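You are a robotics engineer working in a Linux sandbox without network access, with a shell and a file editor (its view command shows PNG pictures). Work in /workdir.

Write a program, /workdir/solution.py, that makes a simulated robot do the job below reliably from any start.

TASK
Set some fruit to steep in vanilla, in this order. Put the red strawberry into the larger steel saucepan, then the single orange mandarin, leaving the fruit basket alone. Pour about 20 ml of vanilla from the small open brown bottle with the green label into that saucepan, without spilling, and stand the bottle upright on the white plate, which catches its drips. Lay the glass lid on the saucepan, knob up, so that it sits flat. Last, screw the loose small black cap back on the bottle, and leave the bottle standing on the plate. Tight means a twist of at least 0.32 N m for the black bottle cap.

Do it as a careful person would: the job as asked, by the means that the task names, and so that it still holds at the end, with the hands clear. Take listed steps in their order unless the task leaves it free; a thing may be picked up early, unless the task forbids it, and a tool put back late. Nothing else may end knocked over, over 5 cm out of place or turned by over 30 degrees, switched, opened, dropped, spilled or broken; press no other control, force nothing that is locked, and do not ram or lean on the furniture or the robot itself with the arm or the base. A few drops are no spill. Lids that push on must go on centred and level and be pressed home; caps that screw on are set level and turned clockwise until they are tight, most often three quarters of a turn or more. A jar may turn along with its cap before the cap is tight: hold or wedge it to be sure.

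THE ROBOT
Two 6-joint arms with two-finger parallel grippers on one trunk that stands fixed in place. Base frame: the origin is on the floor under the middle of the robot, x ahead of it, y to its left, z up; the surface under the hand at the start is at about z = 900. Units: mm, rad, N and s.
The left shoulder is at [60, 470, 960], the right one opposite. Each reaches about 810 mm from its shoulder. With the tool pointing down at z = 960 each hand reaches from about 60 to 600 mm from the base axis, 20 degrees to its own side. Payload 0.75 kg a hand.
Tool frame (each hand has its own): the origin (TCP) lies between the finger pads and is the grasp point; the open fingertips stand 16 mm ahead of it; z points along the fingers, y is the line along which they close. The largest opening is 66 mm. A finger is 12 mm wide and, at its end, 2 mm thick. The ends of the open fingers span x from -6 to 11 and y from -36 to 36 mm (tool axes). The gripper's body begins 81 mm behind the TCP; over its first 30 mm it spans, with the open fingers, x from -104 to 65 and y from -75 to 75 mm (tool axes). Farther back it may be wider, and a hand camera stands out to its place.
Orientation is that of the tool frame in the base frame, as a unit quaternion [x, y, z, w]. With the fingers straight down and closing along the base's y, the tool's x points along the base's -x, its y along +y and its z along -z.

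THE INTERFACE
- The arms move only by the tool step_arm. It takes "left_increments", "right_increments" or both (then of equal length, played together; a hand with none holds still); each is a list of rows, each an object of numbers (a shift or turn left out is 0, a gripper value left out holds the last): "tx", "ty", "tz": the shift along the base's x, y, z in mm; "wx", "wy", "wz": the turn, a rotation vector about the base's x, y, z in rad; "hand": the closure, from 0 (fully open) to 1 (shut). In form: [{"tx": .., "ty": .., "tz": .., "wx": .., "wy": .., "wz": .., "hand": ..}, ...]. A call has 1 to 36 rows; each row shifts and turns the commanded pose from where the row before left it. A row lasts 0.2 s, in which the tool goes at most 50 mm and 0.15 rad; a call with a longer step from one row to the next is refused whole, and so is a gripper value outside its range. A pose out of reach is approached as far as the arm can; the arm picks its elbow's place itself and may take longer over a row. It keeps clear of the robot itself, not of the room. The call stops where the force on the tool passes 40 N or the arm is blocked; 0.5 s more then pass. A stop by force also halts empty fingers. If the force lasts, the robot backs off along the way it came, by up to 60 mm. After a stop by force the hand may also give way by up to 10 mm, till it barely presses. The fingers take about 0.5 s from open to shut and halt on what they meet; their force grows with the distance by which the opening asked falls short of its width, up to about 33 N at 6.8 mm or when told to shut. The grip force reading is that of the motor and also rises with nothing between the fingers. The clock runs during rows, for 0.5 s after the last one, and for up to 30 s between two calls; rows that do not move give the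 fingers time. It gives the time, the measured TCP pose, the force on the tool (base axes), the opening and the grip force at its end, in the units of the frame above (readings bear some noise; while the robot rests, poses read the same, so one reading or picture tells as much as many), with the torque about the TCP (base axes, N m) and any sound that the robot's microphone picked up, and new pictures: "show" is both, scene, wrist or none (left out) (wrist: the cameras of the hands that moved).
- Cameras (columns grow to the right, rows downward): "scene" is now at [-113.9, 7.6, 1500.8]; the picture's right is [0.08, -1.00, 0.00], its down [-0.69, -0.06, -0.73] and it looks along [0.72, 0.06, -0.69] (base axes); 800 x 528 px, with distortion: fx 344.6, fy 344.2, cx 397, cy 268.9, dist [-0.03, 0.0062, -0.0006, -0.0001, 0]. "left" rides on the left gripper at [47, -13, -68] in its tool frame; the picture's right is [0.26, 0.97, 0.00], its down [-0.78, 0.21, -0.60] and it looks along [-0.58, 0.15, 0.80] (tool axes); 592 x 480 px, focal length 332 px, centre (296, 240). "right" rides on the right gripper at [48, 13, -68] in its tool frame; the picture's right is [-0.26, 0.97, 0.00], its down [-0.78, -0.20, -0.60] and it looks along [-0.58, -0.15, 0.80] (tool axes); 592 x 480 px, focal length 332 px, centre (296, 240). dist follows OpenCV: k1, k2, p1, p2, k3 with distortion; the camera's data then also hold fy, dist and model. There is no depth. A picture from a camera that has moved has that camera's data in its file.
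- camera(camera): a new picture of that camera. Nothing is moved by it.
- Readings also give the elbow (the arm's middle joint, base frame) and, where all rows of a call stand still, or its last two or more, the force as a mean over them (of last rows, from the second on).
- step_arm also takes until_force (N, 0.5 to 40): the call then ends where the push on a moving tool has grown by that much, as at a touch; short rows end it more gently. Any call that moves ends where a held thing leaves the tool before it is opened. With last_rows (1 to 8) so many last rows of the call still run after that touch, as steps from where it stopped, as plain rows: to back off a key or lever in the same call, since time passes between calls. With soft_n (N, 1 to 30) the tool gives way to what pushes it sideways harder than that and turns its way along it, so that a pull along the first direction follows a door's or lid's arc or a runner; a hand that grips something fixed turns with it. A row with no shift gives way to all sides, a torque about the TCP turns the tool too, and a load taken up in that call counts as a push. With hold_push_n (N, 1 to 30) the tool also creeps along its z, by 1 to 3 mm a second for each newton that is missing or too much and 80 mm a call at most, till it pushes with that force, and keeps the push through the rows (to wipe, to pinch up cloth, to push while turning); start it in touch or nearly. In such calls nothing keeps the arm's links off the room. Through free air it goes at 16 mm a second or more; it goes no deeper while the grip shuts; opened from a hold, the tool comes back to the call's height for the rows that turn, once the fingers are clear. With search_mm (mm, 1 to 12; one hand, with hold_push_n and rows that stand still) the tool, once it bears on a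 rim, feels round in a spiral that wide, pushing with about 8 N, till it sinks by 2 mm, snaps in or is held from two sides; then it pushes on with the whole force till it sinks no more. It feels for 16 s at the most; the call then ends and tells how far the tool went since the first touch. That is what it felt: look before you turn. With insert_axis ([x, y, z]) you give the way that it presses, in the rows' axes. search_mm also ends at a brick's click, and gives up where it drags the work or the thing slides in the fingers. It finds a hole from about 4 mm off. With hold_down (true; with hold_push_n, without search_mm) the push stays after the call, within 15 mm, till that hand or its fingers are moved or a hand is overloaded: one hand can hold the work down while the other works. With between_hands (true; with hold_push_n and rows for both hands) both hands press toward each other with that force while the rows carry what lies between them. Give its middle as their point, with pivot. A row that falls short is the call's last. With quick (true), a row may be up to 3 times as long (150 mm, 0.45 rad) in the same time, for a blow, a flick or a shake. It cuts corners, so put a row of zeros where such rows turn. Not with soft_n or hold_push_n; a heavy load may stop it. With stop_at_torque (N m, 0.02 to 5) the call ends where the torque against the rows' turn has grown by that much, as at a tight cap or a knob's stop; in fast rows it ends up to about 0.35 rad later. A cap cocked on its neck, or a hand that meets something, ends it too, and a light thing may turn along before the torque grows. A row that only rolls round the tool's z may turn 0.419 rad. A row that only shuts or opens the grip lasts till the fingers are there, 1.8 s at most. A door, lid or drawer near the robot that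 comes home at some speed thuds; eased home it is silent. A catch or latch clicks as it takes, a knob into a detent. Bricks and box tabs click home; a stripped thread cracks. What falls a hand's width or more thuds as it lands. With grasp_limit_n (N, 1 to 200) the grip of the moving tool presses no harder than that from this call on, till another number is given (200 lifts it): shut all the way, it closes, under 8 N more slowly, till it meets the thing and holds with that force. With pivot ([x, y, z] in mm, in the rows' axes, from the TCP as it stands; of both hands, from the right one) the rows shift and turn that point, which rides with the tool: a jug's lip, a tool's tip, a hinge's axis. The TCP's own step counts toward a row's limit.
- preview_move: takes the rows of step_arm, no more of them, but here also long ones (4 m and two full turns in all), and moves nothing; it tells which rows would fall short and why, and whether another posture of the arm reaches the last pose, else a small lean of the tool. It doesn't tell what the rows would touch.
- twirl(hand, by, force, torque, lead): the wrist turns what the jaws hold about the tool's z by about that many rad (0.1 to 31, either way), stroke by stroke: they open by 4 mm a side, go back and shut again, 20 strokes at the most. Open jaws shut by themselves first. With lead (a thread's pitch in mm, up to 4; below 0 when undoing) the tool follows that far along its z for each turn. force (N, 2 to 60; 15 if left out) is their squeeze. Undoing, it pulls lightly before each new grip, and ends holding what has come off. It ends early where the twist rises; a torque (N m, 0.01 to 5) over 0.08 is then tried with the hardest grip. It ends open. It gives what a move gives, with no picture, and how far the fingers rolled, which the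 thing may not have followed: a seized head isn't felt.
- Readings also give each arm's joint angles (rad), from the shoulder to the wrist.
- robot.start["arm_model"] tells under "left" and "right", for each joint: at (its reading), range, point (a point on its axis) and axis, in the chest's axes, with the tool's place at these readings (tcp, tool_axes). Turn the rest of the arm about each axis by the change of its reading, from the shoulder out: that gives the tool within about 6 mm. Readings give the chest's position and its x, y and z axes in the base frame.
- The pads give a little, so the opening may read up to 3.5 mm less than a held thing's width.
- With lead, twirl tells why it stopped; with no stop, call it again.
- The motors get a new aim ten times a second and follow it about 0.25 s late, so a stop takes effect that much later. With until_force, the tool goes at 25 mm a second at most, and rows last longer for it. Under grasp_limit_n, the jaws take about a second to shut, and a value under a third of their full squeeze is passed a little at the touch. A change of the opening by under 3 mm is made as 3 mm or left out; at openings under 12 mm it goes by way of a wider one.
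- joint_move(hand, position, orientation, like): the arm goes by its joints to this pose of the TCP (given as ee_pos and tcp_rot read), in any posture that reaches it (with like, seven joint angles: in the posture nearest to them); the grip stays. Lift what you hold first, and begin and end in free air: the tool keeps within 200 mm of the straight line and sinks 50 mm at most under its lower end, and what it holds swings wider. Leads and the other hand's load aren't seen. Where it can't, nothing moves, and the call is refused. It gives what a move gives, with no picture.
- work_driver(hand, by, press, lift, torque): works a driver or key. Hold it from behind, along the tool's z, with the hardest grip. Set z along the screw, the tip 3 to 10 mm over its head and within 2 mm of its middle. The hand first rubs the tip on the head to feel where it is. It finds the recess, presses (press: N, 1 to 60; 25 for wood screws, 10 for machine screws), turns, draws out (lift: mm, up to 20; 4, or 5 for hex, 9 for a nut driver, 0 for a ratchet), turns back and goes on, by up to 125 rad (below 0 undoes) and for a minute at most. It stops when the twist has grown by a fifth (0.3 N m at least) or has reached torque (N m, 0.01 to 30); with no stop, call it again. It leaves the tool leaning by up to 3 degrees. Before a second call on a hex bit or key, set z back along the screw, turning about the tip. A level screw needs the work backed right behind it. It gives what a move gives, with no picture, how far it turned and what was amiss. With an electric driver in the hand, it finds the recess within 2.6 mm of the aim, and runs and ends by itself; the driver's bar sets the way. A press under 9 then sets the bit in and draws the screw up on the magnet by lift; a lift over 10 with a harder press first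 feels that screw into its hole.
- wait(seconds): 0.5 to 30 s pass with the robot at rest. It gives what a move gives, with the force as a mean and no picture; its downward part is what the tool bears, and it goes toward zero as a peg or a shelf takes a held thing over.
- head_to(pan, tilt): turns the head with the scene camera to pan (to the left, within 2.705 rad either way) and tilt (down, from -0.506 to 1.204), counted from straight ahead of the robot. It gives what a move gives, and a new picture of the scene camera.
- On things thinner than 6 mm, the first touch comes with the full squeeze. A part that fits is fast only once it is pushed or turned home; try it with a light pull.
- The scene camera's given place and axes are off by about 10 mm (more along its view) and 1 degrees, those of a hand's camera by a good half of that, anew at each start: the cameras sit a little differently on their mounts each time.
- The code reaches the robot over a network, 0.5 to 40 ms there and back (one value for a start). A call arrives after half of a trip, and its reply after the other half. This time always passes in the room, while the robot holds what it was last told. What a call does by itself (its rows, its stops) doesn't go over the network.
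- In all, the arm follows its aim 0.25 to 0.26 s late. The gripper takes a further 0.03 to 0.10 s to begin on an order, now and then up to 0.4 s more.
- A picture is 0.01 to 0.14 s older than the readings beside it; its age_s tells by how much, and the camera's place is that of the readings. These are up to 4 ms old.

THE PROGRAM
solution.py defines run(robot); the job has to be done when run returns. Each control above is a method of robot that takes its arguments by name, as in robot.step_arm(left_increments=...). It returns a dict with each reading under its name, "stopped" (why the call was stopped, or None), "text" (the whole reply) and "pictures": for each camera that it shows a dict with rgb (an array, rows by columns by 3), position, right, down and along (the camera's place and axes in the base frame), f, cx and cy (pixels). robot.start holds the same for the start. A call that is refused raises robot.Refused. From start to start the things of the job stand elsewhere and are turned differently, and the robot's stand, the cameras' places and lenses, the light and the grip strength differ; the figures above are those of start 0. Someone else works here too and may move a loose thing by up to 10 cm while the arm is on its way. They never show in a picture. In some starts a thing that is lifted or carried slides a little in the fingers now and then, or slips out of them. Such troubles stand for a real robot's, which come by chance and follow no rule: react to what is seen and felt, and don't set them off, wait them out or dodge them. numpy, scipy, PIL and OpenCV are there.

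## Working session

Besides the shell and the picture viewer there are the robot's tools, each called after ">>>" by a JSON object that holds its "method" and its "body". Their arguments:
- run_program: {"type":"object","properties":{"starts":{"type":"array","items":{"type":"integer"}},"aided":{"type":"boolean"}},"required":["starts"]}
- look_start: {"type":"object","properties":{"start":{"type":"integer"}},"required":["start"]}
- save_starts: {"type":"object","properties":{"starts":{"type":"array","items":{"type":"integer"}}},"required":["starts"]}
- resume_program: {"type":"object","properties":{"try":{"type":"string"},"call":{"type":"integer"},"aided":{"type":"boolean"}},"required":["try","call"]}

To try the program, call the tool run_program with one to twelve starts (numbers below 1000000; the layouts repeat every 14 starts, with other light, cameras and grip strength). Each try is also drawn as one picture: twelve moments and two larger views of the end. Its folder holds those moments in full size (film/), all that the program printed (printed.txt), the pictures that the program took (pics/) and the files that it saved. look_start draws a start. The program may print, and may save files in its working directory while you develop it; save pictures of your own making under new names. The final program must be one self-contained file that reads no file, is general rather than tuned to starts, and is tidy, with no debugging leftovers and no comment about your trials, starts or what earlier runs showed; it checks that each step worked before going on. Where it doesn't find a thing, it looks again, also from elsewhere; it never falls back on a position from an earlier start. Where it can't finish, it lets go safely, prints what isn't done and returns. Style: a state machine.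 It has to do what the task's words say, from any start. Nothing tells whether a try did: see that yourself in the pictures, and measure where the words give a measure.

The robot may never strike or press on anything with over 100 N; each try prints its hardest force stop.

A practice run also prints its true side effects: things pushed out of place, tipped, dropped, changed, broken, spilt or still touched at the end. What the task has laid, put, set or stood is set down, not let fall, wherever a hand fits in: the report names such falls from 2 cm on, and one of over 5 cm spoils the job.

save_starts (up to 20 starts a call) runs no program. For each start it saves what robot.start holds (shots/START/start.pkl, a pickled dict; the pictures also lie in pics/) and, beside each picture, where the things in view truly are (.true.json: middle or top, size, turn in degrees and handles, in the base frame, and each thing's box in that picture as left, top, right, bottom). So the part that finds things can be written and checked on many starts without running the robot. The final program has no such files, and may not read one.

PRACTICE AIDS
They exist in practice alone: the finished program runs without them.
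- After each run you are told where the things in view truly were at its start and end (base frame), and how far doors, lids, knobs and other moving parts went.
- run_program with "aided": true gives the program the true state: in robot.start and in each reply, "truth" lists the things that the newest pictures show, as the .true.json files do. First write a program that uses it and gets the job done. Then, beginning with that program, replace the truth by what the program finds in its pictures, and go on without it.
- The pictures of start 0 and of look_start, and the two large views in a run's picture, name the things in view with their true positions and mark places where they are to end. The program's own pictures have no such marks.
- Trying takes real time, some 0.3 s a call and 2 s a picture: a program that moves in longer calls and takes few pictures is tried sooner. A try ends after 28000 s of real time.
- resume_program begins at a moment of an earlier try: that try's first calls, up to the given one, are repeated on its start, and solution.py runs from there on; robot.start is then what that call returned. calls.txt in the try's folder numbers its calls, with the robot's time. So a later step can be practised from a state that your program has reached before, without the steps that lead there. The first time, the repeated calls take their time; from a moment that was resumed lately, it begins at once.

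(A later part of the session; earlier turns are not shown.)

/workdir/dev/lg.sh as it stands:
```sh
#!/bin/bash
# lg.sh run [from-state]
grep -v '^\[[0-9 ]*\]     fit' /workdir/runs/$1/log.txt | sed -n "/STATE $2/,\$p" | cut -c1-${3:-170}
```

```bash
cd /workdir/dev; cat parts/60_job.py
```

```text
# ----------------------------------------------------------------------------------------------
# Skills: looking, travelling, taking and putting
# ----------------------------------------------------------------------------------------------

SAFE_HEIGHT = COUNTER + 100.0      # hands and loads travel above this, over the kitchen's clutter


class Worker:
    def __init__(self, robot):
        self.rig, self.room = Rig(robot), Room()
        self.arms = self.rig.arms
        self.head_error = np.zeros(6)
        self.stowed = set()     # what lies in the pan or on another thing

    # ---- looking

    def sight(self, name, pictures, within=140):
        """Looks for a thing near its last place, and notes where it is."""
        known = self.room.places.get(name)
        ways = [lambda: self.by_outline(name, pictures, known, within)]
        if name in FRUIT and known is not None:
            ways.insert(0 if self.room.in_pan(known) else 1, lambda: self.by_colour_in_pan(name, pictures))
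        place = next((place for place in (way() for way in ways) if place is not None), None)
        note("sight", name, pictures, place)
        if place is not None:
            self.room.update(name, place)
        return place

    def by_outline(self, name, pictures, known, within):
        floor = COUNTER + PLATE_FLOOR * (name == "cap") if known is None else self.room.floor(name, known)
        place = find(name, pictures, floor, known, within)
        if place is not None and abs(self.room.floor(name, place) - floor) > 1:
            return find(name, pictures, self.room.floor(name, place), place, 25)
        return place

    def by_colour_in_pan(self, name, pictures):
        """In the pan a fruit may be half hidden; outside it, the steel may mirror it."""
        for picture in pictures:
            for guess in KINDS[name].guesses([picture], COUNTER + PAN_FLOOR):
                if over_pan_wall(self.room.places["pan"], picture.pose.p, guess + GRIPS[name].height * UP):
                    return guess
        return None

    def view(self, arm):
        """A picture of the hand's camera, less what its load and the other arm hide."""
        picture = arm.look().hiding(*self.arms[OTHER[arm.hand]].parts()[:4])
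        return picture.hiding((arm.pose @ arm.held).place(load_skin(arm.load))) if arm.load in SMALL else picture

    def head_picture(self):
        picture = Picture(self.rig.call("camera", camera="scene")["pictures"]["scene"])
        picture.pose = picture.pose.nudged(self.head_error)
        loads = [(arm.pose @ arm.held).place(load_skin(arm.load)) for arm in self.arms.values() if arm.load]
        return picture.hiding(*loads, *(part for arm in self.arms.values() for part in arm.parts()))

    def align_head(self):
        """Finds the scene camera's error from the things whose places are known."""
        picture, points, pixels = self.head_picture(), np.zeros((0, 3)), np.zeros((0, 2))
        for name, place in self.room.places.items():
            seen = find(name, [picture], place[2], place, 60)
            if seen is not None:
                points = np.vstack([points, place + KINDS[name].middle * UP])
                pixels = np.vstack([pixels, picture.project(seen + KINDS[name].middle * UP)])

        def misfit(step):
            gaps = picture.project(points, picture.pose.nudged(step)) - pixels
            return np.r_[gaps.ravel() / 0.5, step / [12, 12, 12, 0.02, 0.02, 0.02]]
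        step = least_squares(misfit, np.zeros(6), loss="soft_l1", x_scale="jac").x
        self.head_error = self.head_error + step
        note("head", len(points), step * [1, 1, 1, 57, 57, 57], misfit(step)[:-6] / 2)
        note("keep", "head", picture)

    def glance(self):
        """Notes where somebody has moved things to, as far as the scene camera shows it."""
        picture, room = self.head_picture(), self.room
        for name, place in room.places.items():
            if name == "cap" or name in self.stowed or name in [arm.load for arm in self.arms.values()]:
                continue
            _, support, visible = KINDS[name].fit([picture], Pose(place), sliding(2.5))
            if visible > 0.7 and support < 0.42:
                seen = find(name, [picture], place[2], place, least=support + 0.15)
                if seen is not None and flat_distance(seen, place) > 12:
                    room.update(name, at_height(seen, room.floor(name, seen)))
                note("glance", name, place, seen, support)
        note("keep", "glance", picture)

    def sweep(self, hands, look, z=1130):
        """Pictures of the whole counter: a near row, and a far one with the hand rolled over."""
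        pictures = []
        for hand in hands:
            arm, side = self.alone(hand), INWARD[hand]
            for pose in ([polar_pose(hand, side * yaw, 330, z, -0.1) for yaw in (0.25, 0.6, 0.95)]
                         + [polar_pose(hand, side * yaw, 600, z, 0.8, side * 2.95) for yaw in (0.9, 0.6, 0.3)]):
                self.travel(arm, leaned_out(hand, pose))
                pictures.append(look(arm))
        return pictures

    def seek(self, name, hand=None):
        """Finds a thing anew: from near its last place, from beside that, then all over the counter."""
        known = self.room.places[name]
        free = [hand for hand in HANDS if not self.arms[hand].load]
        hand = hand or min(free, key=lambda hand: flat_distance(known, SHOULDER[hand]))
        arm = self.alone(hand)
        views = [overhead(hand, known), overhead(hand, known, 100, 0.1)]
        if name == "pan" or not self.room.in_pan(known):
            views.insert(0, vantage(hand, known))
        for pose in views:
            self.travel(arm, pose)
            if self.sight(name, [self.view(arm)]) is not None:
                return self.room.places[name]
        if self.sight(name, self.sweep(free, self.view), within=2000) is None:
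            raise Trouble(f"the {name} is nowhere to be seen")
        return self.room.places[name]

    def align(self, arm, name):
        """Corrects the hand's pose and a near thing's place against each other."""
        picture, place = self.view(arm), self.room.places[name]
        basis = sliding(4)
        if name in FRUIT:
            # Seen from the side, an uneven shape tells little about its distance.
            toward = unit(place - picture.pose.p) * [1, 1, 0]
            basis[:3] -= 0.95 * np.outer(toward, toward @ basis[:3])
        else:
            basis = np.c_[basis, 0.3 * arm.wobble(place)] if picture.located else np.c_[basis / 2, arm.wobble(place)]
        pose, support, visible = KINDS[name].fit([picture], Pose(place), basis)
        note("align", arm, name, picture, place, pose, support, visible)
        if support < 0.5 or visible < 0.12:
            raise Trouble(f"the {name} is not where it was")
        if picture.located:
            place = at_height(pose.p, place[2])
            self.room.update(name, place)
        arm.believe(Pose(place) @ pose.inverse() @ arm.pose)
        return place

    def holder(self, name):
        for arm in self.arms.values():
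            if arm.load == name:
                return arm
        raise Trouble(f"no hand holds the {name}")

    def still_holds(self, arm):
        return GRIPS[arm.load].fits(arm.opening)

    def feel_hold(self, arm):
        if not self.still_holds(arm):
            raise Trouble(f"the {arm.load} has left the fingers")

    def check_hold(self, arm):
        """Makes sure that the thing is still in the fingers, and sees how it sits there."""
        self.feel_hold(arm)
        picture, kind, grip = arm.look(), KINDS[arm.load], GRIPS[arm.load]
        if arm.load in FRUIT:
            return
        picture.pose = arm.mount
        basis = np.c_[np.r_[3 * UP @ arm.pose.R, 0, 0, 0],
                      about(np.diag([1.5, 0.6, 1.5, 0.01, grip.swivel, 0.01]), arm.held.place(grip.height * UP), arm.held.p)]
        held, support, visible = fit_outline([picture], kind.outline, arm.held, basis, kind.slack)
        note("hold", arm, picture, held, support, visible)
        if support > (0.75 if arm.load == "cap" else 0.55) and visible > 0.2:
            arm.held = held

    # ---- moving

    def rest_pose(self, hand):
        return polar_pose(hand, 0.15 * INWARD[hand], 300, 1160, 0)

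    def alone(self, hand):
        """The arm, once the other one has gone out of its way (if that holds nothing)."""
        other = self.arms[OTHER[hand]]
        if not other.load and np.linalg.norm(other.pose.p - self.rest_pose(other.hand).p) > 40:
            self.travel(other, self.rest_pose(other.hand))
        return self.arms[hand]

    def step_aside(self, arm):
        """Swings a loaded arm to its own side, so that the other one can look."""
        self.alone(arm.hand)
        self.rise(arm)
        self.travel(arm, arm.pose.turned((0.25 * INWARD[arm.hand] - arm.joints[0]) * UP, SHOULDER[arm.hand]))

    def travel(self, arm, goal, speed=None):
        """Swings the arm to the pose; where something is in the way, it first goes straight up."""
        speed = speed or (130 if arm.load else 220)
        rise = self.free_arc(arm, goal) if self.room.places else 0.0
        if rise is None:
            self.rise(arm)
            rise = self.free_arc(arm, goal)
        if rise is None:
            raise Trouble(f"the {arm.hand} arm finds no free way")
        arm.move(arm.arc_to(goal, speed, rise))

    def free_arc(self, arm, goal):
        """The least rise of the shoulder with which the swing to the pose clears everything, or None."""
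        other = cKDTree(self.arms[OTHER[arm.hand]].bulk())

        def margins(q):
            points = arm.bulk(q)
            apart = other.query(points, distance_upper_bound=40)[0].min()
            return np.array([points[:, 2].min(), min(self.room.clearance(points, [arm.load]), apart)])

        def is_free(q):
            pose = forward(arm.hand, q).shifted(arm.rest)
            needed = [margin + flat_distance(pose.p, end) * np.array([0.8, 0.15]) - [15, 3] for end, margin in ends]
            level = arm.load not in ("bottle", "lid") or bottle_tilt(pose, arm.held) < 0.7
            return level and np.all(margins(q) >= np.min(needed + [[SAFE_HEIGHT, 25]], 0))

        ends = [(arm.pose.p, margins(arm.joints)), (goal.p, margins(arm.solve(goal)))]
        return next((rise for rise in (0, 0.07, 0.14, 0.24, 0.36, 0.5)
                     if all(map(is_free, arm.arc_to(goal, 110, rise)))), None)

    def rise(self, arm):
        """Straight up out of whatever the hand is near; an empty one opens a little first."""
        if not arm.load:
            arm.grip(min(arm.opening + 24, MAX_OPENING))
        height = np.clip(SAFE_HEIGHT + 90 - arm.pose.p[2], 0, 110)
        if height > 5:
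            arm.move(arm.through([leaned_out(arm.hand, arm.pose.shifted(share * height * UP), 0.6)
                                  for share in (0.25, 0.5, 0.75, 1)], 60))

    # ---- handling

    def pinch(self, name, stance):
        """Shuts the fingers on a thing that has just been seen, following it if it stands a little elsewhere."""
        arm, grip = self.alone(stance.hand), GRIPS[name]
        if arm.opening < MAX_OPENING - 1.5:
            arm.grip(MAX_OPENING)
        self.travel(arm, stance.back)
        stance = stance.at(self.align(arm, name))
        axis = stance.down.R[:, 2]
        before = leaned_out(arm.hand, stance.down.shifted(-28 * axis))
        arm.line(before, 60)
        arm.settle(before, within=2, along=axis)
        arm.line(leaned_out(arm.hand, stance.down.shifted(-4 * axis)), 45)
        stance = stance.at(self.align(arm, name))
        arm.settle(stance.down, within=grip.precision)
        width = arm.grip(0, grip.force, 7 if grip.force < 8 else 3)
        note("took", arm, name, stance)
        if not grip.fits(width):
            raise Trouble(f"the fingers missed the {name}")
        return stance

    def take(self, name, stance, lift=True):
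        arm, grip, stance = self.arms[stance.hand], GRIPS[name], self.pinch(name, stance)
        seen = arm.pose.inverse() @ Pose(stance.place, rot_z(stance.yaw))
        arm.load, arm.held = name, Pose(seen.p - [0, seen.place(grip.height * UP)[1], 0], seen.R)
        if lift:
            arm.line(stance.up, 50)
        self.check_hold(arm)
        return stance

    def lower(self, arm, stance):
        """Sets the load down at the stance's place and keeps hold of it."""
        self.travel(arm, stance.up)
        self.check_hold(arm)
        stance = stance.at(stance.place, arm.held)
        near = leaned_out(arm.hand, stance.down.shifted(8 * UP))
        arm.line(near, 40)
        arm.settle(near, within=1.8, along=UP)
        arm.line(stance.down.shifted(-2 * UP), 20)
        self.room.places[arm.load] = at_height((arm.pose @ arm.held).p, stance.place[2])
        note("lowered", arm, stance)

    def let_go(self, arm):
        """Opens the fingers and draws them back."""
        arm.load = None
        arm.grip(MAX_OPENING)
        arm.line(leaned_out(arm.hand, arm.pose.shifted(-STANDOFF * arm.pose.R[:, 2]), 0.5), 70)

    def put(self, arm, stance):
        name = arm.load
        self.lower(arm, stance)
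        self.let_go(arm)
        self.align(arm, name)

    def hand_over(self, name, taker, like=0.0):
        """Has the other arm stand a thing where the taker reaches it."""
        giver, room = OTHER[taker], self.room
        grasp = plan_grasp(room, giver, name)
        options = []
        for spot in room.free_spots(name) if grasp else ():
            there = with_thing(room, name, spot)
            if flat_distance(spot, SHOULDER[taker]) > flat_distance(grasp.place, SHOULDER[taker]) - 20:
                continue
            if name == "bottle" and room.on_plate(spot):
                continue
            stance = plan_stance(room, giver, name, spot, grasp.held, forearm_roll(giver, grasp.down))
            if stance is None and name != "bottle":
                stance = plan_grasp(there, giver, name)
                if stance is not None:
                    again = plan_stance(room, giver, name, grasp.place, stance.held)
                    grasp, stance = (again, stance) if again else (grasp, None)
            onward = stance and plan_grasp(there, taker, name, like)
            if onward:
                options.append((stance.cost + onward.cost + 0.1 * len(options), grasp, stance))
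            if len(options) > 5:
                break
        if not options:
            raise Trouble(f"the {name} is out of reach")
        _, grasp, stance = min(options, key=lambda option: option[0])
        self.take(name, grasp)
        self.put(self.arms[giver], stance)
```

```bash
cd /workdir/dev; cat parts/50_arms.py parts/45_room.py
```

```text
# ----------------------------------------------------------------------------------------------
# The arms
# ----------------------------------------------------------------------------------------------

SAG = np.array([0.0, 0.011, 0.012, 0.0, 0.0, 0.0])
OFFSET_SPREAD = np.array([0.01, 0.008, 0.008, 0.04, 0.02, 0.03])
PLAY = np.array([0.003, 0.004, 0.004, 0.02, 0.01, 0.015])
ROW_KEYS = ("tx", "ty", "tz", "wx", "wy", "wz")
MAX_ROWS = 36
JOINT_PACE = np.array([1500, 1500, 1200, 900, 900, 700])


def jacobian(hand, q):
    pose = forward(hand, q)
    return np.transpose([pose.step_to(forward(hand, q + 1e-5 * d)) / 1e-5 for d in np.eye(6)])


def dead_band(hand, q):
    """How far each joint's command must lead before the joint overcomes its friction."""
    reach = flat_distance(arm_chain(hand, q)[1], SHOULDER[hand])
    return np.array([0.002, 0.0075 + 0.000026 * reach, 0.0055, 0.002, 0.0025, 0.002])


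def eased(count):
    """Shares of a move after each row, gentle at both ends."""
    t = np.arange(1, count + 1) / count
    return t - 0.7 * np.sin(2 * np.pi * t) / (2 * np.pi)


class Rig:
    """The robot, its latest readings and the map that its cameras go by."""

    def __init__(self, robot):
        self.robot, self.readings, self.map = robot, dict(robot.start), None
        self.arms = {hand: Arm(self, hand) for hand in HANDS}

    def call(self, control, **arguments):
        try:
            reply = getattr(self.robot, control)(**arguments)
        except self.robot.Refused as refusal:
            raise Trouble(f"{control} was refused: {refusal}") from refusal
        self.readings.update(reply)
        return reply


class Arm:
    """One arm. Its poses are true ones: the readings corrected by what its camera has seen."""

    def __init__(self, rig, hand):
        self.rig, self.hand = rig, hand
        self.mount = NOMINAL_MOUNT[hand]
        self.offset = np.zeros(6)    # true joint angles less their readings
        self.rest = np.zeros(3)      # the position error that those offsets leave
        self.load = None             # the name of the thing held
        self.held = Pose()           # its pose in the tool frame
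        self.wound = np.zeros(6)     # where each joint stands in its friction's dead band

    @property
    def joints(self):
        return read_joints(self.rig.readings, self.hand) + self.offset

    @property
    def pose(self):
        return forward(self.hand, self.joints).shifted(self.rest)

    @property
    def opening(self):
        return self.rig.readings[self.hand + "_gripper_width"]

    @property
    def twist(self):
        """The torque with which the hand turns something clockwise about the tool's z."""
        return -np.dot(self.rig.readings[self.hand + "_moment"], self.pose.R[:, 2])

    def skin(self):
        """Points on the hand and on what it holds, in the tool frame."""
        points = hand_skin(self.hand, self.opening)
        return np.vstack([points, self.held.place(load_skin(self.load))]) if self.load else points

    def bulk(self, q=None):
        """Points on the forearm, the hand and its load at these joint angles, in the base frame."""
        q = self.joints if q is None else q
        return np.vstack([forward(self.hand, q).shifted(self.rest).place(self.skin()), forearm_skin(self.hand, q)])

    def solve(self, pose):
        q = inverse(self.hand, pose.shifted(-self.rest), slack=1.0)
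        if q is None:
            raise Trouble(f"the {self.hand} arm cannot reach {np.round(pose.p)}")
        return q

    def picture(self):
        reply = self.rig.call("camera", camera=self.hand)
        picture = Picture(reply["pictures"][self.hand], self.hand, self.opening)
        picture.pose = self.pose @ self.mount
        picture.mask_fingers(self.mount)
        return picture

    def look(self):
        """A picture whose pose, and the arm's with it, is corrected on the counter's speckles."""
        picture = self.picture()
        self.rig.map.locate(picture)
        if picture.located:
            self.believe(picture.pose @ self.mount.inverse())
        return picture

    def believe(self, pose):
        weight = 1 / np.array([0.7, 0.7, 0.7, 0.001, 0.001, 0.001])
        for _ in range(2):
            J = jacobian(self.hand, self.joints) * weight[:, None]
            error = forward(self.hand, self.joints).step_to(pose) * weight
            self.offset = self.offset + np.linalg.solve(J.T @ J + np.diag(OFFSET_SPREAD**-2), J.T @ error)
        self.rest = pose.p - forward(self.hand, self.joints).p

    def wobble(self, point):
        """The basis of the errors that the arm's play leaves in the pose of a point on it."""
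        turns = about(jacobian(self.hand, self.joints) * PLAY, self.pose.p, point)
        return np.c_[turns, np.eye(6)[:, :3]]

    def parts(self):
        """Clouds of points whose hulls cover the fingers, the hand, the forearm and the upper arm."""
        elbow, wrist, _ = arm_chain(self.hand, self.joints)
        points, count = self.pose.place(hand_skin(self.hand, self.opening)), len(FINGER_SKIN)
        ball = 45 * np.vstack([np.eye(3), -np.eye(3)])
        return [points[:count], points[count:2 * count], points[2 * count:],
                np.vstack([wrist + ball, elbow + ball]), np.vstack([SHOULDER[self.hand] + ball, elbow + ball])]

    def rows_along(self, path, by_turns):
        """Rows that lead the joints through the path, ahead by their friction.

        By turns, the one of shoulder and elbow that stands still is eased first.
        """
        previous, way = self.joints, np.zeros(6)
        aims = [previous + self.wound - SAG]
        for q in path:
            idle = (q == previous) & np.array([0, 1, 1, 0, 0, 0], bool)
            if by_turns and idle.any():
                self.wound, way = np.where(idle, 0, self.wound), np.where(idle, 0, way)
                aims.append(previous + self.wound - SAG)
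            turning = (np.abs(q - previous) > 0.0004) & (np.sign(q - previous) != way)
            way = np.where(turning, np.sign(q - previous), way)
            jump = 0.85 * turning * (way * dead_band(self.hand, q) - self.wound)
            self.wound = self.wound + jump
            if len(aims) == 1 and abs(jump[1]) > 0.008:
                aims.append(previous + self.wound - SAG)
            aims.append(q + self.wound - SAG)
            previous = q
        poses = [forward(self.hand, aim - self.offset) for aim in aims]
        rows = []
        for step in (a.step_to(b) for a, b in zip(poses, poses[1:])):
            parts = int(max(np.linalg.norm(step[:3]) / 49, np.linalg.norm(step[3:]) / 0.147)) + 1
            rows += [dict(zip(ROW_KEYS, map(float, step / parts)))] * parts
        return rows, way

    def send(self, rows, **options):
        for begin in range(0, len(rows), MAX_ROWS):
            reply = self.rig.call("step_arm", **{self.hand + "_increments": rows[begin:begin + MAX_ROWS]},
                                  **options)
            if reply["stopped"]:
                self.wound = np.minimum(SAG, dead_band(self.hand, self.joints))
                return reply["stopped"]
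        return None

    def play(self, path, still=1, by_turns=False, **options):
        """Moves through the path of joint angles; returns why the move was stopped, or None."""
        first = self.joints
        rows, way = self.rows_along(path, by_turns)
        rows += [{}] * still
        stopped = self.send(rows, **options)
        if stopped:
            return stopped
        band = dead_band(self.hand, self.joints)
        farthest_back = (np.vstack([first, path]) * way).min(0)
        freed = self.joints * way - farthest_back > 0.002
        self.wound = np.where(freed, way * band, np.clip(self.wound + path[-1] - self.joints, -band, band))
        return None

    def stairs(self, path):
        """The path with shoulder and elbow taking turns, whichever raises the hand first."""
        steps = [self.joints]
        for index, q in enumerate(path):
            change = (q - steps[-1])[1:3]
            if change.prod() < 0 and min(q[2], steps[-1][2]) < 1.15:
                if np.abs(change * [2, 1]).max() < 0.05 and index < len(path) - 1:
                    continue
                steps.append(np.where(np.arange(6) == 1 + change.argmax(), steps[-1], q))
            steps.append(q)
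        return np.array(steps[1:])

    def move(self, path):
        """Plays a path. An outstretched arm is often stopped by its own friction: it then goes on,
        with shoulder and elbow taking turns, for as long as that gets it further."""
        path, in_vain, least_gap = np.array(path), 0, np.inf
        stopped = self.play(path)
        while stopped:
            gaps = np.abs(path - self.joints).sum(1)
            ahead = np.abs(np.diff(path[gaps.argmin():], axis=0)).sum() + gaps.min()
            in_vain = in_vain + 1 if ahead > least_gap - 0.01 else 0
            if "force" not in stopped or span(self.hand, self.pose) < 530 or in_vain > 2:
                raise Trouble(f"the {self.hand} arm was stopped: {stopped}")
            if gaps[-1] < 0.03:
                return
            path, least_gap = path[min(gaps.argmin() + 1, len(path) - 1):], min(ahead, least_gap)
            stopped = self.play(self.stairs(path), by_turns=True)

    def rows_for(self, goal, speed):
        step = self.pose.step_to(goal)
        return int(max(np.linalg.norm(step[:3]) / (0.2 * speed), np.linalg.norm(step[3:]) * 700 / speed)) + 1

    def arc_to(self, goal, speed, rise=0.0):
        """The joints' shortest way to the pose, with the shoulder raised by rise in its middle."""
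        start, end = self.joints, self.solve(goal)
        count = max(self.rows_for(goal, speed), int((np.abs(end - start) * JOINT_PACE).max() / speed))
        shares = eased(count + int(rise * 2000 / speed))[:, None]
        bump = np.sqrt(np.abs(np.sin(np.pi * shares))) * rise * np.array([0, -1, 0, 0, 0, 0])
        return np.clip(start + shares * (end - start) + bump, JOINT_LOW - 0.15, JOINT_HIGH + 0.03)

    def swing(self, goal, speed=200):
        self.move(self.arc_to(goal, speed))

    def line_to(self, goal, speed):
        start = self.pose
        step = start.step_to(goal)
        return [self.solve(start.nudged(share * step)) for share in eased(self.rows_for(goal, speed))]

    def through(self, poses, speed):
        """The joint angles along straight lines through the poses, at an even pace."""
        corners = np.array([self.joints] + [self.solve(pose) for pose in poses])
        places = np.array([self.pose.p] + [pose.p for pose in poses])
        lengths = np.r_[0, np.cumsum(np.linalg.norm(np.diff(places, axis=0), axis=1) + 1e-3)]
        at = lengths[-1] * eased(int(lengths[-1] / (0.2 * speed)) + 1)
        return np.transpose([np.interp(at, lengths, angles) for angles in corners.T])

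    def line(self, goal, speed=100):
        self.move(self.line_to(goal, speed))

    def settle(self, goal, within=1.0, along=np.zeros(3), point=np.zeros(3), tries=5):
        """Creeps up to a near pose, leaving the smallest corrections to the wrist.

        What counts is the place of a point of the tool frame, and that hardly in the direction along.
        """
        weight = np.diag(1 / np.array([1, 1, 1, 0.012, 0.012, 0.012]))
        weight[:3, :3] -= 0.85 * np.outer(along, along)
        weight = weight @ about(np.eye(6), goal.p, goal.place(point))
        for _ in range(tries):
            error = weight @ self.pose.step_to(goal)
            if np.linalg.norm(error[:3]) < within and np.linalg.norm(error[3:]) < 1.5 * within:
                break
            J = weight @ jacobian(self.hand, self.joints)
            reluctance = np.array([100, 150, 60, 15, 15, 15.0])
            step = np.linalg.solve(J.T @ J + np.diag(reluctance**2), J.T @ error)
            step[np.abs(step) < 0.0008] = 0
            self.move([self.joints + step])
        note("settled", self, goal, _)

    def roll(self, angle, rows=1):
        """Turns the wrist on from its last command, which small steps follow most evenly."""
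        step = angle / rows * forward(self.hand, self.joints - self.offset).R[:, 2]
        self.send([dict(zip(ROW_KEYS[3:], map(float, step)))] * rows + [{}])

    def grip(self, opening, force=200, rows=3):
        """Opens or shuts the fingers; returns the opening at which they come to rest."""
        closure = float(np.clip(1 - opening / MAX_OPENING, 0, 1))
        for _ in range(2):
            if not self.send([{"hand": closure}] + [{}] * rows, grasp_limit_n=force):
                break
        return self.opening


# ----------------------------------------------------------------------------------------------
# The shape of the hand, and the room that it has
# ----------------------------------------------------------------------------------------------

# Cross sections (z, x from, x to, y from, y to) in the tool frame; a finger's y counts from the
# half opening.
FINGER_SHAPE = ((15.5, -2, 9, 0, 3), (-14.5, -12, 15, 3, 15), (-38, -22, 19, 5, 24),
                (-50, -29, 28, 6, 29), (-62, -30, 24, 6, 29), (-76, -25, 20, 6, 29))
BODY_SHAPES = (((-77, -30, 25, -75, 75), (-103, -30, 25, -75, 75)),
               ((-108, -104, -100, -25, 25), (-125, -112, -55, -25, 25), (-140, -119, -40, -25, 25),
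                (-160, -78, -35, -25, 25)),
               ((-103, -40, 20, -32, 32), (-200, -35, 35, -35, 35)))


def skin(sections, spacing):
    """Points on the sides and ends of a body given by rectangular cross sections."""
    sections = np.array(sections, float)
    levels = np.vstack([np.linspace(a, b, int((a[0] - b[0]) / spacing) + 1, endpoint=False)
                        for a, b in zip(sections, sections[1:])] + [sections[-1]])
    points = []
    for z, x0, x1, y0, y1 in levels:
        x, y = np.meshgrid(np.linspace(x0, x1, int((x1 - x0) / spacing) + 2),
                           np.linspace(y0, y1, int((y1 - y0) / spacing) + 2))
        outside = (x == x0) | (x == x1) | (y == y0) | (y == y1) | (z == levels[0, 0])
        points.append(np.c_[x[outside], y[outside], np.full(outside.sum(), z)])
    return np.vstack(points)


COUNTER_FRONT = 275.0
FINGER_SKIN = skin(FINGER_SHAPE, 10)
BODY_SKIN = np.vstack([skin(shape, 15) for shape in BODY_SHAPES])
CAMERA_SKIN = skin(((-69, 44, 52, -13, 13), (-80, 40, 66, -13, 13), (-96, 48, 58, -13, 13)), 13)


def hand_skin(hand, opening):
    finger = FINGER_SKIN + [0, opening / 2, 0]
    return np.vstack([finger, finger * [1, -1, 1], BODY_SKIN, CAMERA_SKIN + [0, 15 * INWARD[hand], 0]])


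def forearm_skin(hand, q):
    """Points on the forearm, in the base frame."""
    elbow, wrist, _ = arm_chain(hand, q)
    across = 32 * heading(q[0] + np.pi / 2)
    sides = [across - 15 * UP, -35 * UP, -across - 15 * UP, 35 * UP]
    return (np.linspace(wrist, elbow, 16)[:, None] + sides).reshape(-1, 3)


def load_skin(name):
    return np.vstack([radius * radials(FULL_CIRCLE[::5]) + z * UP
                      for radius, top in KINDS[name].columns for z in (0, top)])


def strain(hand, pose):
    """How ill a pose suits the arm: stretched out, wrist straight or rolled far. None: out of reach."""
    q = inverse(hand, pose)
    if q is None or q[4] < 0.22:
        return None
    return (3 * max(0.75 - q[2], 0) + 0.8 * max(1.2 - q[2], 0) + 3 * max(0.5 - q[4], 0)
            + 2 * max(q[4] - 1.9, 0) + max(abs(q[3]) - 1.9, 0) + 0.5 * max(abs(q[5]) - 2.2, 0))


class Room:
    """Where the things of the job stand."""

    def __init__(self):
        self.places = {}

    def update(self, name, place):
        """Notes a thing's place. If it has moved, what lies in it or on it has gone along."""
        bears = {"pan": self.in_pan, "plate": self.on_plate}.get(name)
        if bears and name in self.places and flat_distance(place, self.places[name]) > 8:
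            for other in SMALL:
                if other in self.places and bears(self.places[other]):
                    self.places[other] = self.places[other] + place - self.places[name]
        self.places[name] = place

    def in_pan(self, point):
        return "pan" in self.places and flat_distance(point, self.places["pan"]) < PAN_INSIDE

    def on_plate(self, point):
        return "plate" in self.places and flat_distance(point, self.places["plate"]) < PLATE_WELL + 10

    def floor(self, name, point):
        """The height at which the thing would stand at this point."""
        if name == "lid" and self.in_pan(point):
            return COUNTER + LID_SEAT
        if name in SMALL and self.on_plate(point):
            return COUNTER + PLATE_FLOOR
        return COUNTER + PAN_FLOOR * (name in FRUIT and self.in_pan(point))

    def above_ground(self, points):
        """The least height of the points over the counter and the plate."""
        radius = flat_distance(points, self.places["plate"])
        plate = np.interp(radius, [PLATE_WELL, PLATE_RIM, PLATE_RIM + 3, PLATE_RIM + 8],
                          [PLATE_FLOOR, PLATE_HEIGHT, PLATE_HEIGHT, 0])
        return (points[:, 2] - COUNTER - plate).min()

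    def clearance(self, points, without=()):
        """The least distance of the points from the things, each taken as upright columns."""
        columns = np.array([[*place[:2], radius, place[2] + top] for name, place in self.places.items()
                            if name not in without for radius, top in KINDS[name].columns] + [[0, 0, 0, 0]])
        points = points[points[:, 2] < max(columns[:, 3].max() + 40, points[:, 2].min() + 1)]
        aside = flat_distance(points[:, None], columns) - columns[:, 2]
        above = points[:, 2:] - columns[:, 3]
        return np.where((aside > 0) & (above > 0), np.hypot(aside, above), np.maximum(aside, above)).min()

    def free_spots(self, name):
        """Places to stand a thing on: first on the plate, then on the counter beside it."""
        plate, radius = self.places["plate"], KINDS[name].columns[0][0]
        offsets = [0, (PLATE_WELL - radius - 2) / 2, PLATE_WELL - radius - 2,
                   PLATE_RIM + radius + 15, PLATE_RIM + radius + 60, PLATE_RIM + radius + 110]
        for offset in offsets:
            for angle in np.linspace(0, 2 * np.pi, 16 if offset else 1, endpoint=False):
                spot = plate + offset * heading(angle)
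                spot = at_height(spot, self.floor(name, spot))
                if (COUNTER_FRONT + radius + 15 < spot[0] < self.places["pan"][0] - 40
                        and self.clearance(spot[None] + UP, [name]) > radius + 10):
                    yield spot
```

```bash
cd /workdir/dev; ./lg.sh 032_start19 draw_pan 200 | grep -v 'keep\|glance' | head -60; ls ../runs/032_start19; cat devkit.py | head -150
```

```text
[43 60] STATE draw_pan
[45 79]   sight pan [606.   32.5 900. ] truth ([693.0, 30.0, 949.0], 0, 0.0) [856]
[48 83]   align pan True [-0.2 -0.3  0.2] [-0.1  0.   0. ] 0.99 0.72 ([693.0, 30.0, 949.0], 0, 0.0)
[49 84]   settled left [ 1.5 -1.5 -2.1] [-0.   0.1  0.5] 0
[51 86]   align pan True [ 0.2 -0.  -0.1] [-0.2  0.2  0.1] 0.90 0.64 ([693.0, 30.0, 949.0], 0, 0.0)
[52 87]   settled left [1.1 0.4 0. ] [ 0.2  0.5 -0.2] 1
[53 90] TRUTH moved saucepan [693.0, 30.0, 949.0] [690.0, 20.0, 949.0] 0 tcp [array([ 352.3, -427.3, 1167.6]), array([531.8,  86.5, 998.1])]
[53 90]   took pan left w4.0 tilt 36 [-0.7 -0.7  1.2] [ 0.6  0.4 -0.5]
[54 93] TRUTH moved saucepan [690.0, 20.0, 949.0] [655.0, 40.0, 949.0] 0 tcp [array([ 352.3, -427.3, 1167.6]), array([533.6,  87.6, 996.9])]
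[54 93]   drew w2.4 [-1.9  2.5 -2.5] [ 0.3  0.2 -0.1]
[56 96] STATE draw_pan
[58 100]   sight pan [567.9  49.4 900. ] truth ([655.0, 41.0, 949.0], 0, -4.0) [756]
[59 100] STATE take_fruit
[62 106]   sight strawberry [ 294.2 -225.2  900. ] truth ([297.0, -224.0, 922.0], 0) [1340]
[65 109]   align strawberry True [-0.   0.9  0. ] [0. 0. 0.] 1.11 1.00 ([297.0, -224.0, 922.0], 0)
[67 112]   settled right [-0.5  0.2 -0.7] [-0.1  0.4  0.1] 1
[69 113]   align strawberry True [ 0.1 -0.2  0. ] [0. 0. 0.] 1.07 1.00 ([297.0, -224.0, 922.0], 0)
[70 114]   settled right [0.4 1.  0.2] [ 0.   0.1 -0. ] 1
[71 118]   took strawberry right w34.0 tilt 0 [0.7 1.9 2.4] [ 0.3  0.  -0.1]
[77 127]   settled right [-0.5  1.1  1.6] [ 0.6 -0.3 -0.2] 1
[78 128]   lowered strawberry [-1.  -0.4 -0.4] [-0.3  0.1  0.2]
[81 131]   align strawberry True [-4.6  0.2  0. ] [0. 0. 0.] 0.84 1.00 ([369.0, -12.0, 928.0], 0)
[81 131] STATE take_fruit
[83 135]   sight strawberry [364.5 -11.  906. ] truth ([369.0, -12.0, 928.0], 0) [864]
[87 143]   align strawberry True [0.7 0.4 0. ] [0. 0. 0.] 0.71 1.00 ([369.0, -12.0, 928.0], 0)
[90 146]   settled left [-1.3  0.5  1.9] [ 0.   0.  -0.1] 2
[92 148]   align strawberry True [ 1.4 -1.   0. ] [0. 0. 0.] 0.61 1.00 ([369.0, -12.0, 928.0], 0)
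[93 149]   settled left [-1.   0.5  0.8] [0.5 0.3 0.1] 1
[94 153]   took strawberry left w34.0 tilt 12 [-1.3 -0.7  6.4] [ 0.2  0.3 -0.1]
[96 154] STATE lower_fruit
[99 158]   align pan False [ 0.1  0.3 -0.4] [-0.1  0.1  0.1] 1.00 0.35 ([655.0, 41.0, 949.0], 0, -4.0)
[103 162]   settled left [-0.2 -1.5  0.5] [-0.4 -0.2 -0. ] 4
[106 167]   settled left [ 0.5 -0.9  1.3] [0.2 0.3 0. ] 1
[106 167]   descended fall 14 [ 0.5 -0.9  1.3] [0.2 0.3 0. ]
[107 169] TRUTH moved strawberry [606.0, 17.0, 936.0] [615.0, 10.0, 927.0] 0 tcp [array([ 352.4, -428.8, 1168.5]), array([604.4,  19.7, 942.3])]
[110 177]   sight strawberry [609.4  13.1 904. ] truth ([615.0, 10.0, 927.0], 0) [1291]
[110 177] STATE take_fruit
[112 183]   sight mandarin [557.3 229.  900. ] truth ([563.0, 228.0, 923.0], 0) [1667]
[116 187]   align mandarin True [0.5 0.6 0. ] [0. 0. 0.] 1.15 1.00 ([563.0, 228.0, 923.0], 0)
[117 189]   settled left [-0.8  1.1  0.7] [-0.2  0.1  0.1] 0
[119 190]   align mandarin True [-0.2  0.1  0. ] [0. 0. 0.] 1.15 0.88 ([563.0, 228.0, 923.0], 0)
[121 192]   settled left [-0.2  0.2 -0.3] [ 0.1  0.3 -0.4] 2
[122 195]   took mandarin left w58.8 tilt 12 [-1.   1.8 -1.7] [ 0.3  0.6 -0.2]
[124 196] STATE lower_fruit
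[127 200]   align pan False [ 0.3  0.  -0.6] [-0.1  0.1  0.1] 0.94 0.27 ([655.0, 41.0, 949.0], 0, -4.0)
[129 202]   settled left [ 0.  -0.9 -0.1] [-0.1  0.   0.1] 2
[130 205] TRUTH moved saucepan [655.0, 41.0, 949.0] [659.0, 39.0, 949.0] 0 tcp [array([ 351.4, -428.8, 1170. ]), array([ 568.3,   49.9, 1058.9])]
[132 207]   settled left [ -3.2   1.4 -18.1] [ 1.1  1.2 -0.1] 1
[132 207]   descended fall 5 [ -3.2   1.4 -18.1] [ 1.1  1.2 -0.1]
[133 209] TRUTH moved mandarin [595.0, 30.0, 956.0] [593.0, 31.0, 936.0] 78 tcp [array([ 351.4, -428.8, 1170. ]), array([593.4,  29.6, 965. ])]
[134 211] TRUTH moved saucepan [659.0, 39.0, 949.0] [653.0, 42.0, 949.0] 0 tcp [array([ 351.4, -428.8, 1170. ]), array([594.2,  30.5, 965. ])]
[134 211] TRUTH moved mandarin [593.0, 31.0, 936.0] [588.0, 42.0, 935.0] 83 tcp [array([ 351.4, -428.8, 1170. ]), array([594.2,  30.5, 965. ])]
[136 217]   sight mandarin [585.8  41.  904. ] truth ([588.0, 42.0, 935.0], 83) [1835]
[136 217] STATE take_bottle
[139 225]   sight bottle [ 458.3 -252.6  900. ] truth ([460.0, -255.0, 962.0], 0) [2120]
[140 225]   pour options [(np.float64(3.4), 'right', -1, np.float64(-1.4)), (np.float64(3.5), 'right', 1, np.float64(1.4)), (np.float64(11.3), 'left', -1, np.float64(-1.6)), (np.float64(11.3), 'left',
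[142 230]   align bottle True [ 0.1 -0.7 -0.3] [-0.1  0.1  0. ] 0.97 0.70 ([460.0, -255.0, 962.0], 0)
[145 234]   settled right [-3.5  1.3  1.4] [0.2 0.2 0.4] 2
[147 235]   align bottle True [ 0.1  0.1 -0.1] [-0.1  0.   0. ] 0.94 0.75 ([460.0, -255.0, 962.0], 0)
[148 236]   settled right [ 0.2 -0.9 -0.1] [-0.1  0.3 -0.4] 1
calls.txt
film
film.png
keep.pkl
log.txt
map.pkl
pics
printed.txt
solution.py
state_110.pkl
state_124.pkl
state_136.pkl
state_151.pkl
state_162.pkl
state_179.pkl
state_197.pkl
state_216.pkl
state_229.pkl
state_246.pkl
state_252.pkl
state_253.pkl
state_258.pkl
state_259.pkl
state_264.pkl
state_265.pkl
state_270.pkl
state_271.pkl
state_276.pkl
state_277.pkl
state_43.pkl
state_56.pkl
state_59.pkl
state_81.pkl
state_96.pkl
import pickle, os, time, traceback
np.set_printoptions(precision=1,suppress=True,linewidth=200)
TN={'pan':'saucepan','plate':'side plate','lid':'saucepan lid','strawberry':'strawberry','mandarin':'mandarin','bottle':'vanilla extract bottle','cap':'black bottle cap'}
LOG=[];G={}
def log(*a): LOG.append('[%d %.0f] '%(G['spy'].n,G['spy'].last.get('time',0))+' '.join(str(x) for x in a))
def say(*a): log(*a);print(LOG[-1])
class Spy:
    def __init__(s,robot): s.robot=robot;s.start=s.last=robot.start;s.Refused=robot.Refused;s.truth={};s.n=0;s.note(robot.start);s.notes=[];G['spy']=s;s.npic=0
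    def note(s,r):
        for t in r.get('truth',[]) or []:
            o=s.truth.get(t['name'])
            if o and t['name'] in TN.values() and t['name'] not in G['job'].stowed and np.linalg.norm(np.array(o['centre'])-t['centre'])>3 and t['name'] not in [TN.get(a.load) for a in G['job'].arms.values()]: log('TRUTH moved',t['name'],o['centre'],t['centre'],t.get('tilt'),'tcp',[a.pose.p for a in G['job'].arms.values()])
            s.truth[t['name']]=t
    def __getattr__(s,name):
        def f(**k):
            t0=time.time();r=getattr(s.robot,name)(**k);s.notes.append((name,time.time()-t0,r.get('time')));s.n+=1
            if 'time' in r: s.last=r
            s.note(r)
            if r.get('stopped'): log('STOP',r['stopped'][:95],'spans',[round(span(h,a.pose)) for h,a in G['job'].arms.items()])
            for l in r['text'].split('\n'):
                if 'sound' in l or 'heard' in l: say(l)
            if name=='twirl' or 'search_mm' in k: log(name,' | '.join(l for l in r['text'].split('\n') if not l.startswith(('left_','right_','chest','head','time'))))
            return r
        return f
KEEP=[]
def keep(tag,*x): KEEP.append((tag,)+x);return x[0]
def tr(name):
    t=G['spy'].truth.get(TN[name]);return t and (t['centre'],t.get('tilt'))+((t.get('yaw'),) if name=='pan' else ())
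def err(a,b): e=a.step_to(b);return '%s %s'%(e[:3],np.degrees(e[3:]))
def rel(hand=None):
    spy=G['spy']
    if not spy.truth: return ''
    spy.camera(camera=hand or [a.hand for a in G['job'].arms.values() if a.load=='cap'][0]);c,b=spy.truth[TN['cap']],spy.truth[TN['bottle']]
    return 'cap-bottle %s tilts %s %s yaws %s %s b %s'%(np.array(c['centre'])-b['centre'],c.get('tilt'),b.get('tilt'),c['yaw'],b['yaw'],b['centre'])
def note(tag,*a):
    if tag=='fit': log('    fit',a[0],a[1],a[2].p,'%.2f %.2f'%a[3:])
    elif tag=='sight':
        log('  sight',a[0],a[2],'truth',tr(a[0]),[getattr(p,'matches',0)*(1 if p.located else -1) for p in a[1]][:2])
        if len(a[1])==1: keep('sight',a[1][0],a[0],a[2],G['spy'].n)
    elif tag=='settled': log('  settled',a[0].hand,err(a[0].pose,a[1]),a[2])
    elif tag=='hold': log('  hold',a[0].load,'w%.1f'%a[0].opening,err(a[0].held,a[2]),'%.2f %.2f'%a[3:],a[1].located,tr(a[0].load));keep('hold',a[1],a[0].load,a[0].mount,a[2],G['spy'].n)
    elif tag=='took': log('  took',a[1],a[0].hand,'w%.1f'%a[0].opening,'tilt %.0f'%np.degrees(angle_between(a[2].down.R[:,2],-UP)),err(a[0].pose,a[2].down))
    elif tag=='lowered': log('  lowered',a[0].load,err(a[0].pose,a[1].down))
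    elif tag=='descended': log('  descended fall %.0f'%a[1].fall,err(a[0].pose,a[1].poses[-1]))
    elif tag=='survey':
        for p in a[0]: keep('survey',p)
    elif tag=='glance':
        log('  glance',a[0],a[1],a[2],'%.2f'%a[3])
    elif tag=='align': log('  align',a[1],a[2].located,err(Pose(a[3]),a[4]),'%.2f %.2f'%a[5:],tr(a[1]));keep('fit',a[2],a[1],a[4],G['spy'].n)
    elif tag=='lid': log('  lid seen',a[1].p-a[2],np.degrees(rotvec(rot(np.cross(UP,a[1].R[:,2])))),'%.2f %.2f'%a[3:],tr('lid'));keep('fit',a[0],'lid',a[1],G['spy'].n)
    elif tag=='mouth':
        log('  mouth',a[2].p,a[2].p-a[1].p,'%.2f %.2f'%a[3:],tr('bottle'))
        for p in a[0]: keep('fit',p,'mouth',a[2],G['spy'].n)
    elif tag=='dry':
        for p in a[0]: keep('dry',p,a[1],G['spy'].n)
    elif tag=='drew': log('  drew w%.1f'%a[0].opening,err(a[0].pose,a[1].down))
    elif tag=='pouring': log('  pouring tilt %.1f stains %.0f'%a[1:3],tr('bottle'));keep('pour',a[0],a[1],a[3],G['spy'].n)
    elif tag=='seating': log('  seating',a[0],rel())
    elif tag=='stroke': log('  stroke q5 %.2f w %.1f twist %.2f -> %.2f'%(a[0].joints[5],a[0].opening,a[1],a[0].twist),rel(a[0].hand),bool(a[2]))
    elif tag=='state':
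        log('STATE',a[0]);save_state(G['job'],a[0])
        if a[0] in G['until'] or a[0]=='recover' and G.get('strict'): raise Halt
    elif tag=='trouble': log('TROUBLE',*a)
    elif tag=='keep': keep(*a,G['spy'].n)
    else: log(' ',tag,*a)
def pack(x):
    if isinstance(x,Picture): return {**x.__dict__,'grey':None,'tones':{},'pose':(x.pose.p,x.pose.R),'clear':np.packbits(x.clear)}
    return (x.p,x.R) if isinstance(x,Pose) else x
def dump():
    pickle.dump([tuple(pack(x) for x in k) for k in KEEP],open('keep.pkl','wb'))
    open('log.txt','w').write('\n'.join(LOG)+'\n')
def freeze(x):
    if isinstance(x,(Pose,Speckles,CounterMap,Room)): return ('@',type(x).__name__,freeze(x.__dict__))
    return {k:freeze(v) for k,v in x.items()} if isinstance(x,dict) else x
def thaw(x):
    if isinstance(x,tuple) and len(x)==3 and isinstance(x[0],str) and x[0]=='@':
        c=globals()[x[1]];o=c.__new__(c);o.__dict__.update(thaw(x[2]));return o
    return {k:thaw(v) for k,v in x.items()} if isinstance(x,dict) else x
def save_state(job,state):
    if job.rig.map is None: return
    if not G.get('mapsaved'): G['mapsaved']=1;pickle.dump(freeze(job.rig.map),open('map.pkl','wb'))
    pickle.dump(freeze({'job':{k:v for k,v in job.__dict__.items() if k not in('rig','arms')},'readings':{k:v for k,v in job.rig.readings.items() if k not in('pictures','truth')},'arms':{h:{k:v for k,v in a.__dict__.items() if k!='rig'} for h,a in job.arms.items()}}),open('state_%d.pkl'%G['spy'].n,'wb'))
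def load_state(job,run,n):
    d=thaw(pickle.load(open('/workdir/runs/%s/state_%d.pkl'%(run,n),'rb')));job.__dict__.update(d['job']);job.rig.map=thaw(pickle.load(open('/workdir/runs/%s/map.pkl'%run,'rb')))
    job.rig.readings={**d['readings'],**job.rig.readings};G['spy'].n=n
    for h,a in job.arms.items(): a.__dict__.update(d['arms'][h])
class Halt(Exception): pass
def states(job,until=(),hook=None):
    G['until'],G['hook']=until,hook
    try: job.work()
    except Halt: log('END')
def run(robot):
    spy=Spy(robot);G['job']=job=Job(spy)
    try: body(job,spy)
    except Exception: say(traceback.format_exc()[-900:])
    finally:
        dump();print('sim %.0f s, real %.0f s'%(spy.last.get('time',0),sum(n[1] for n in spy.notes)))
```

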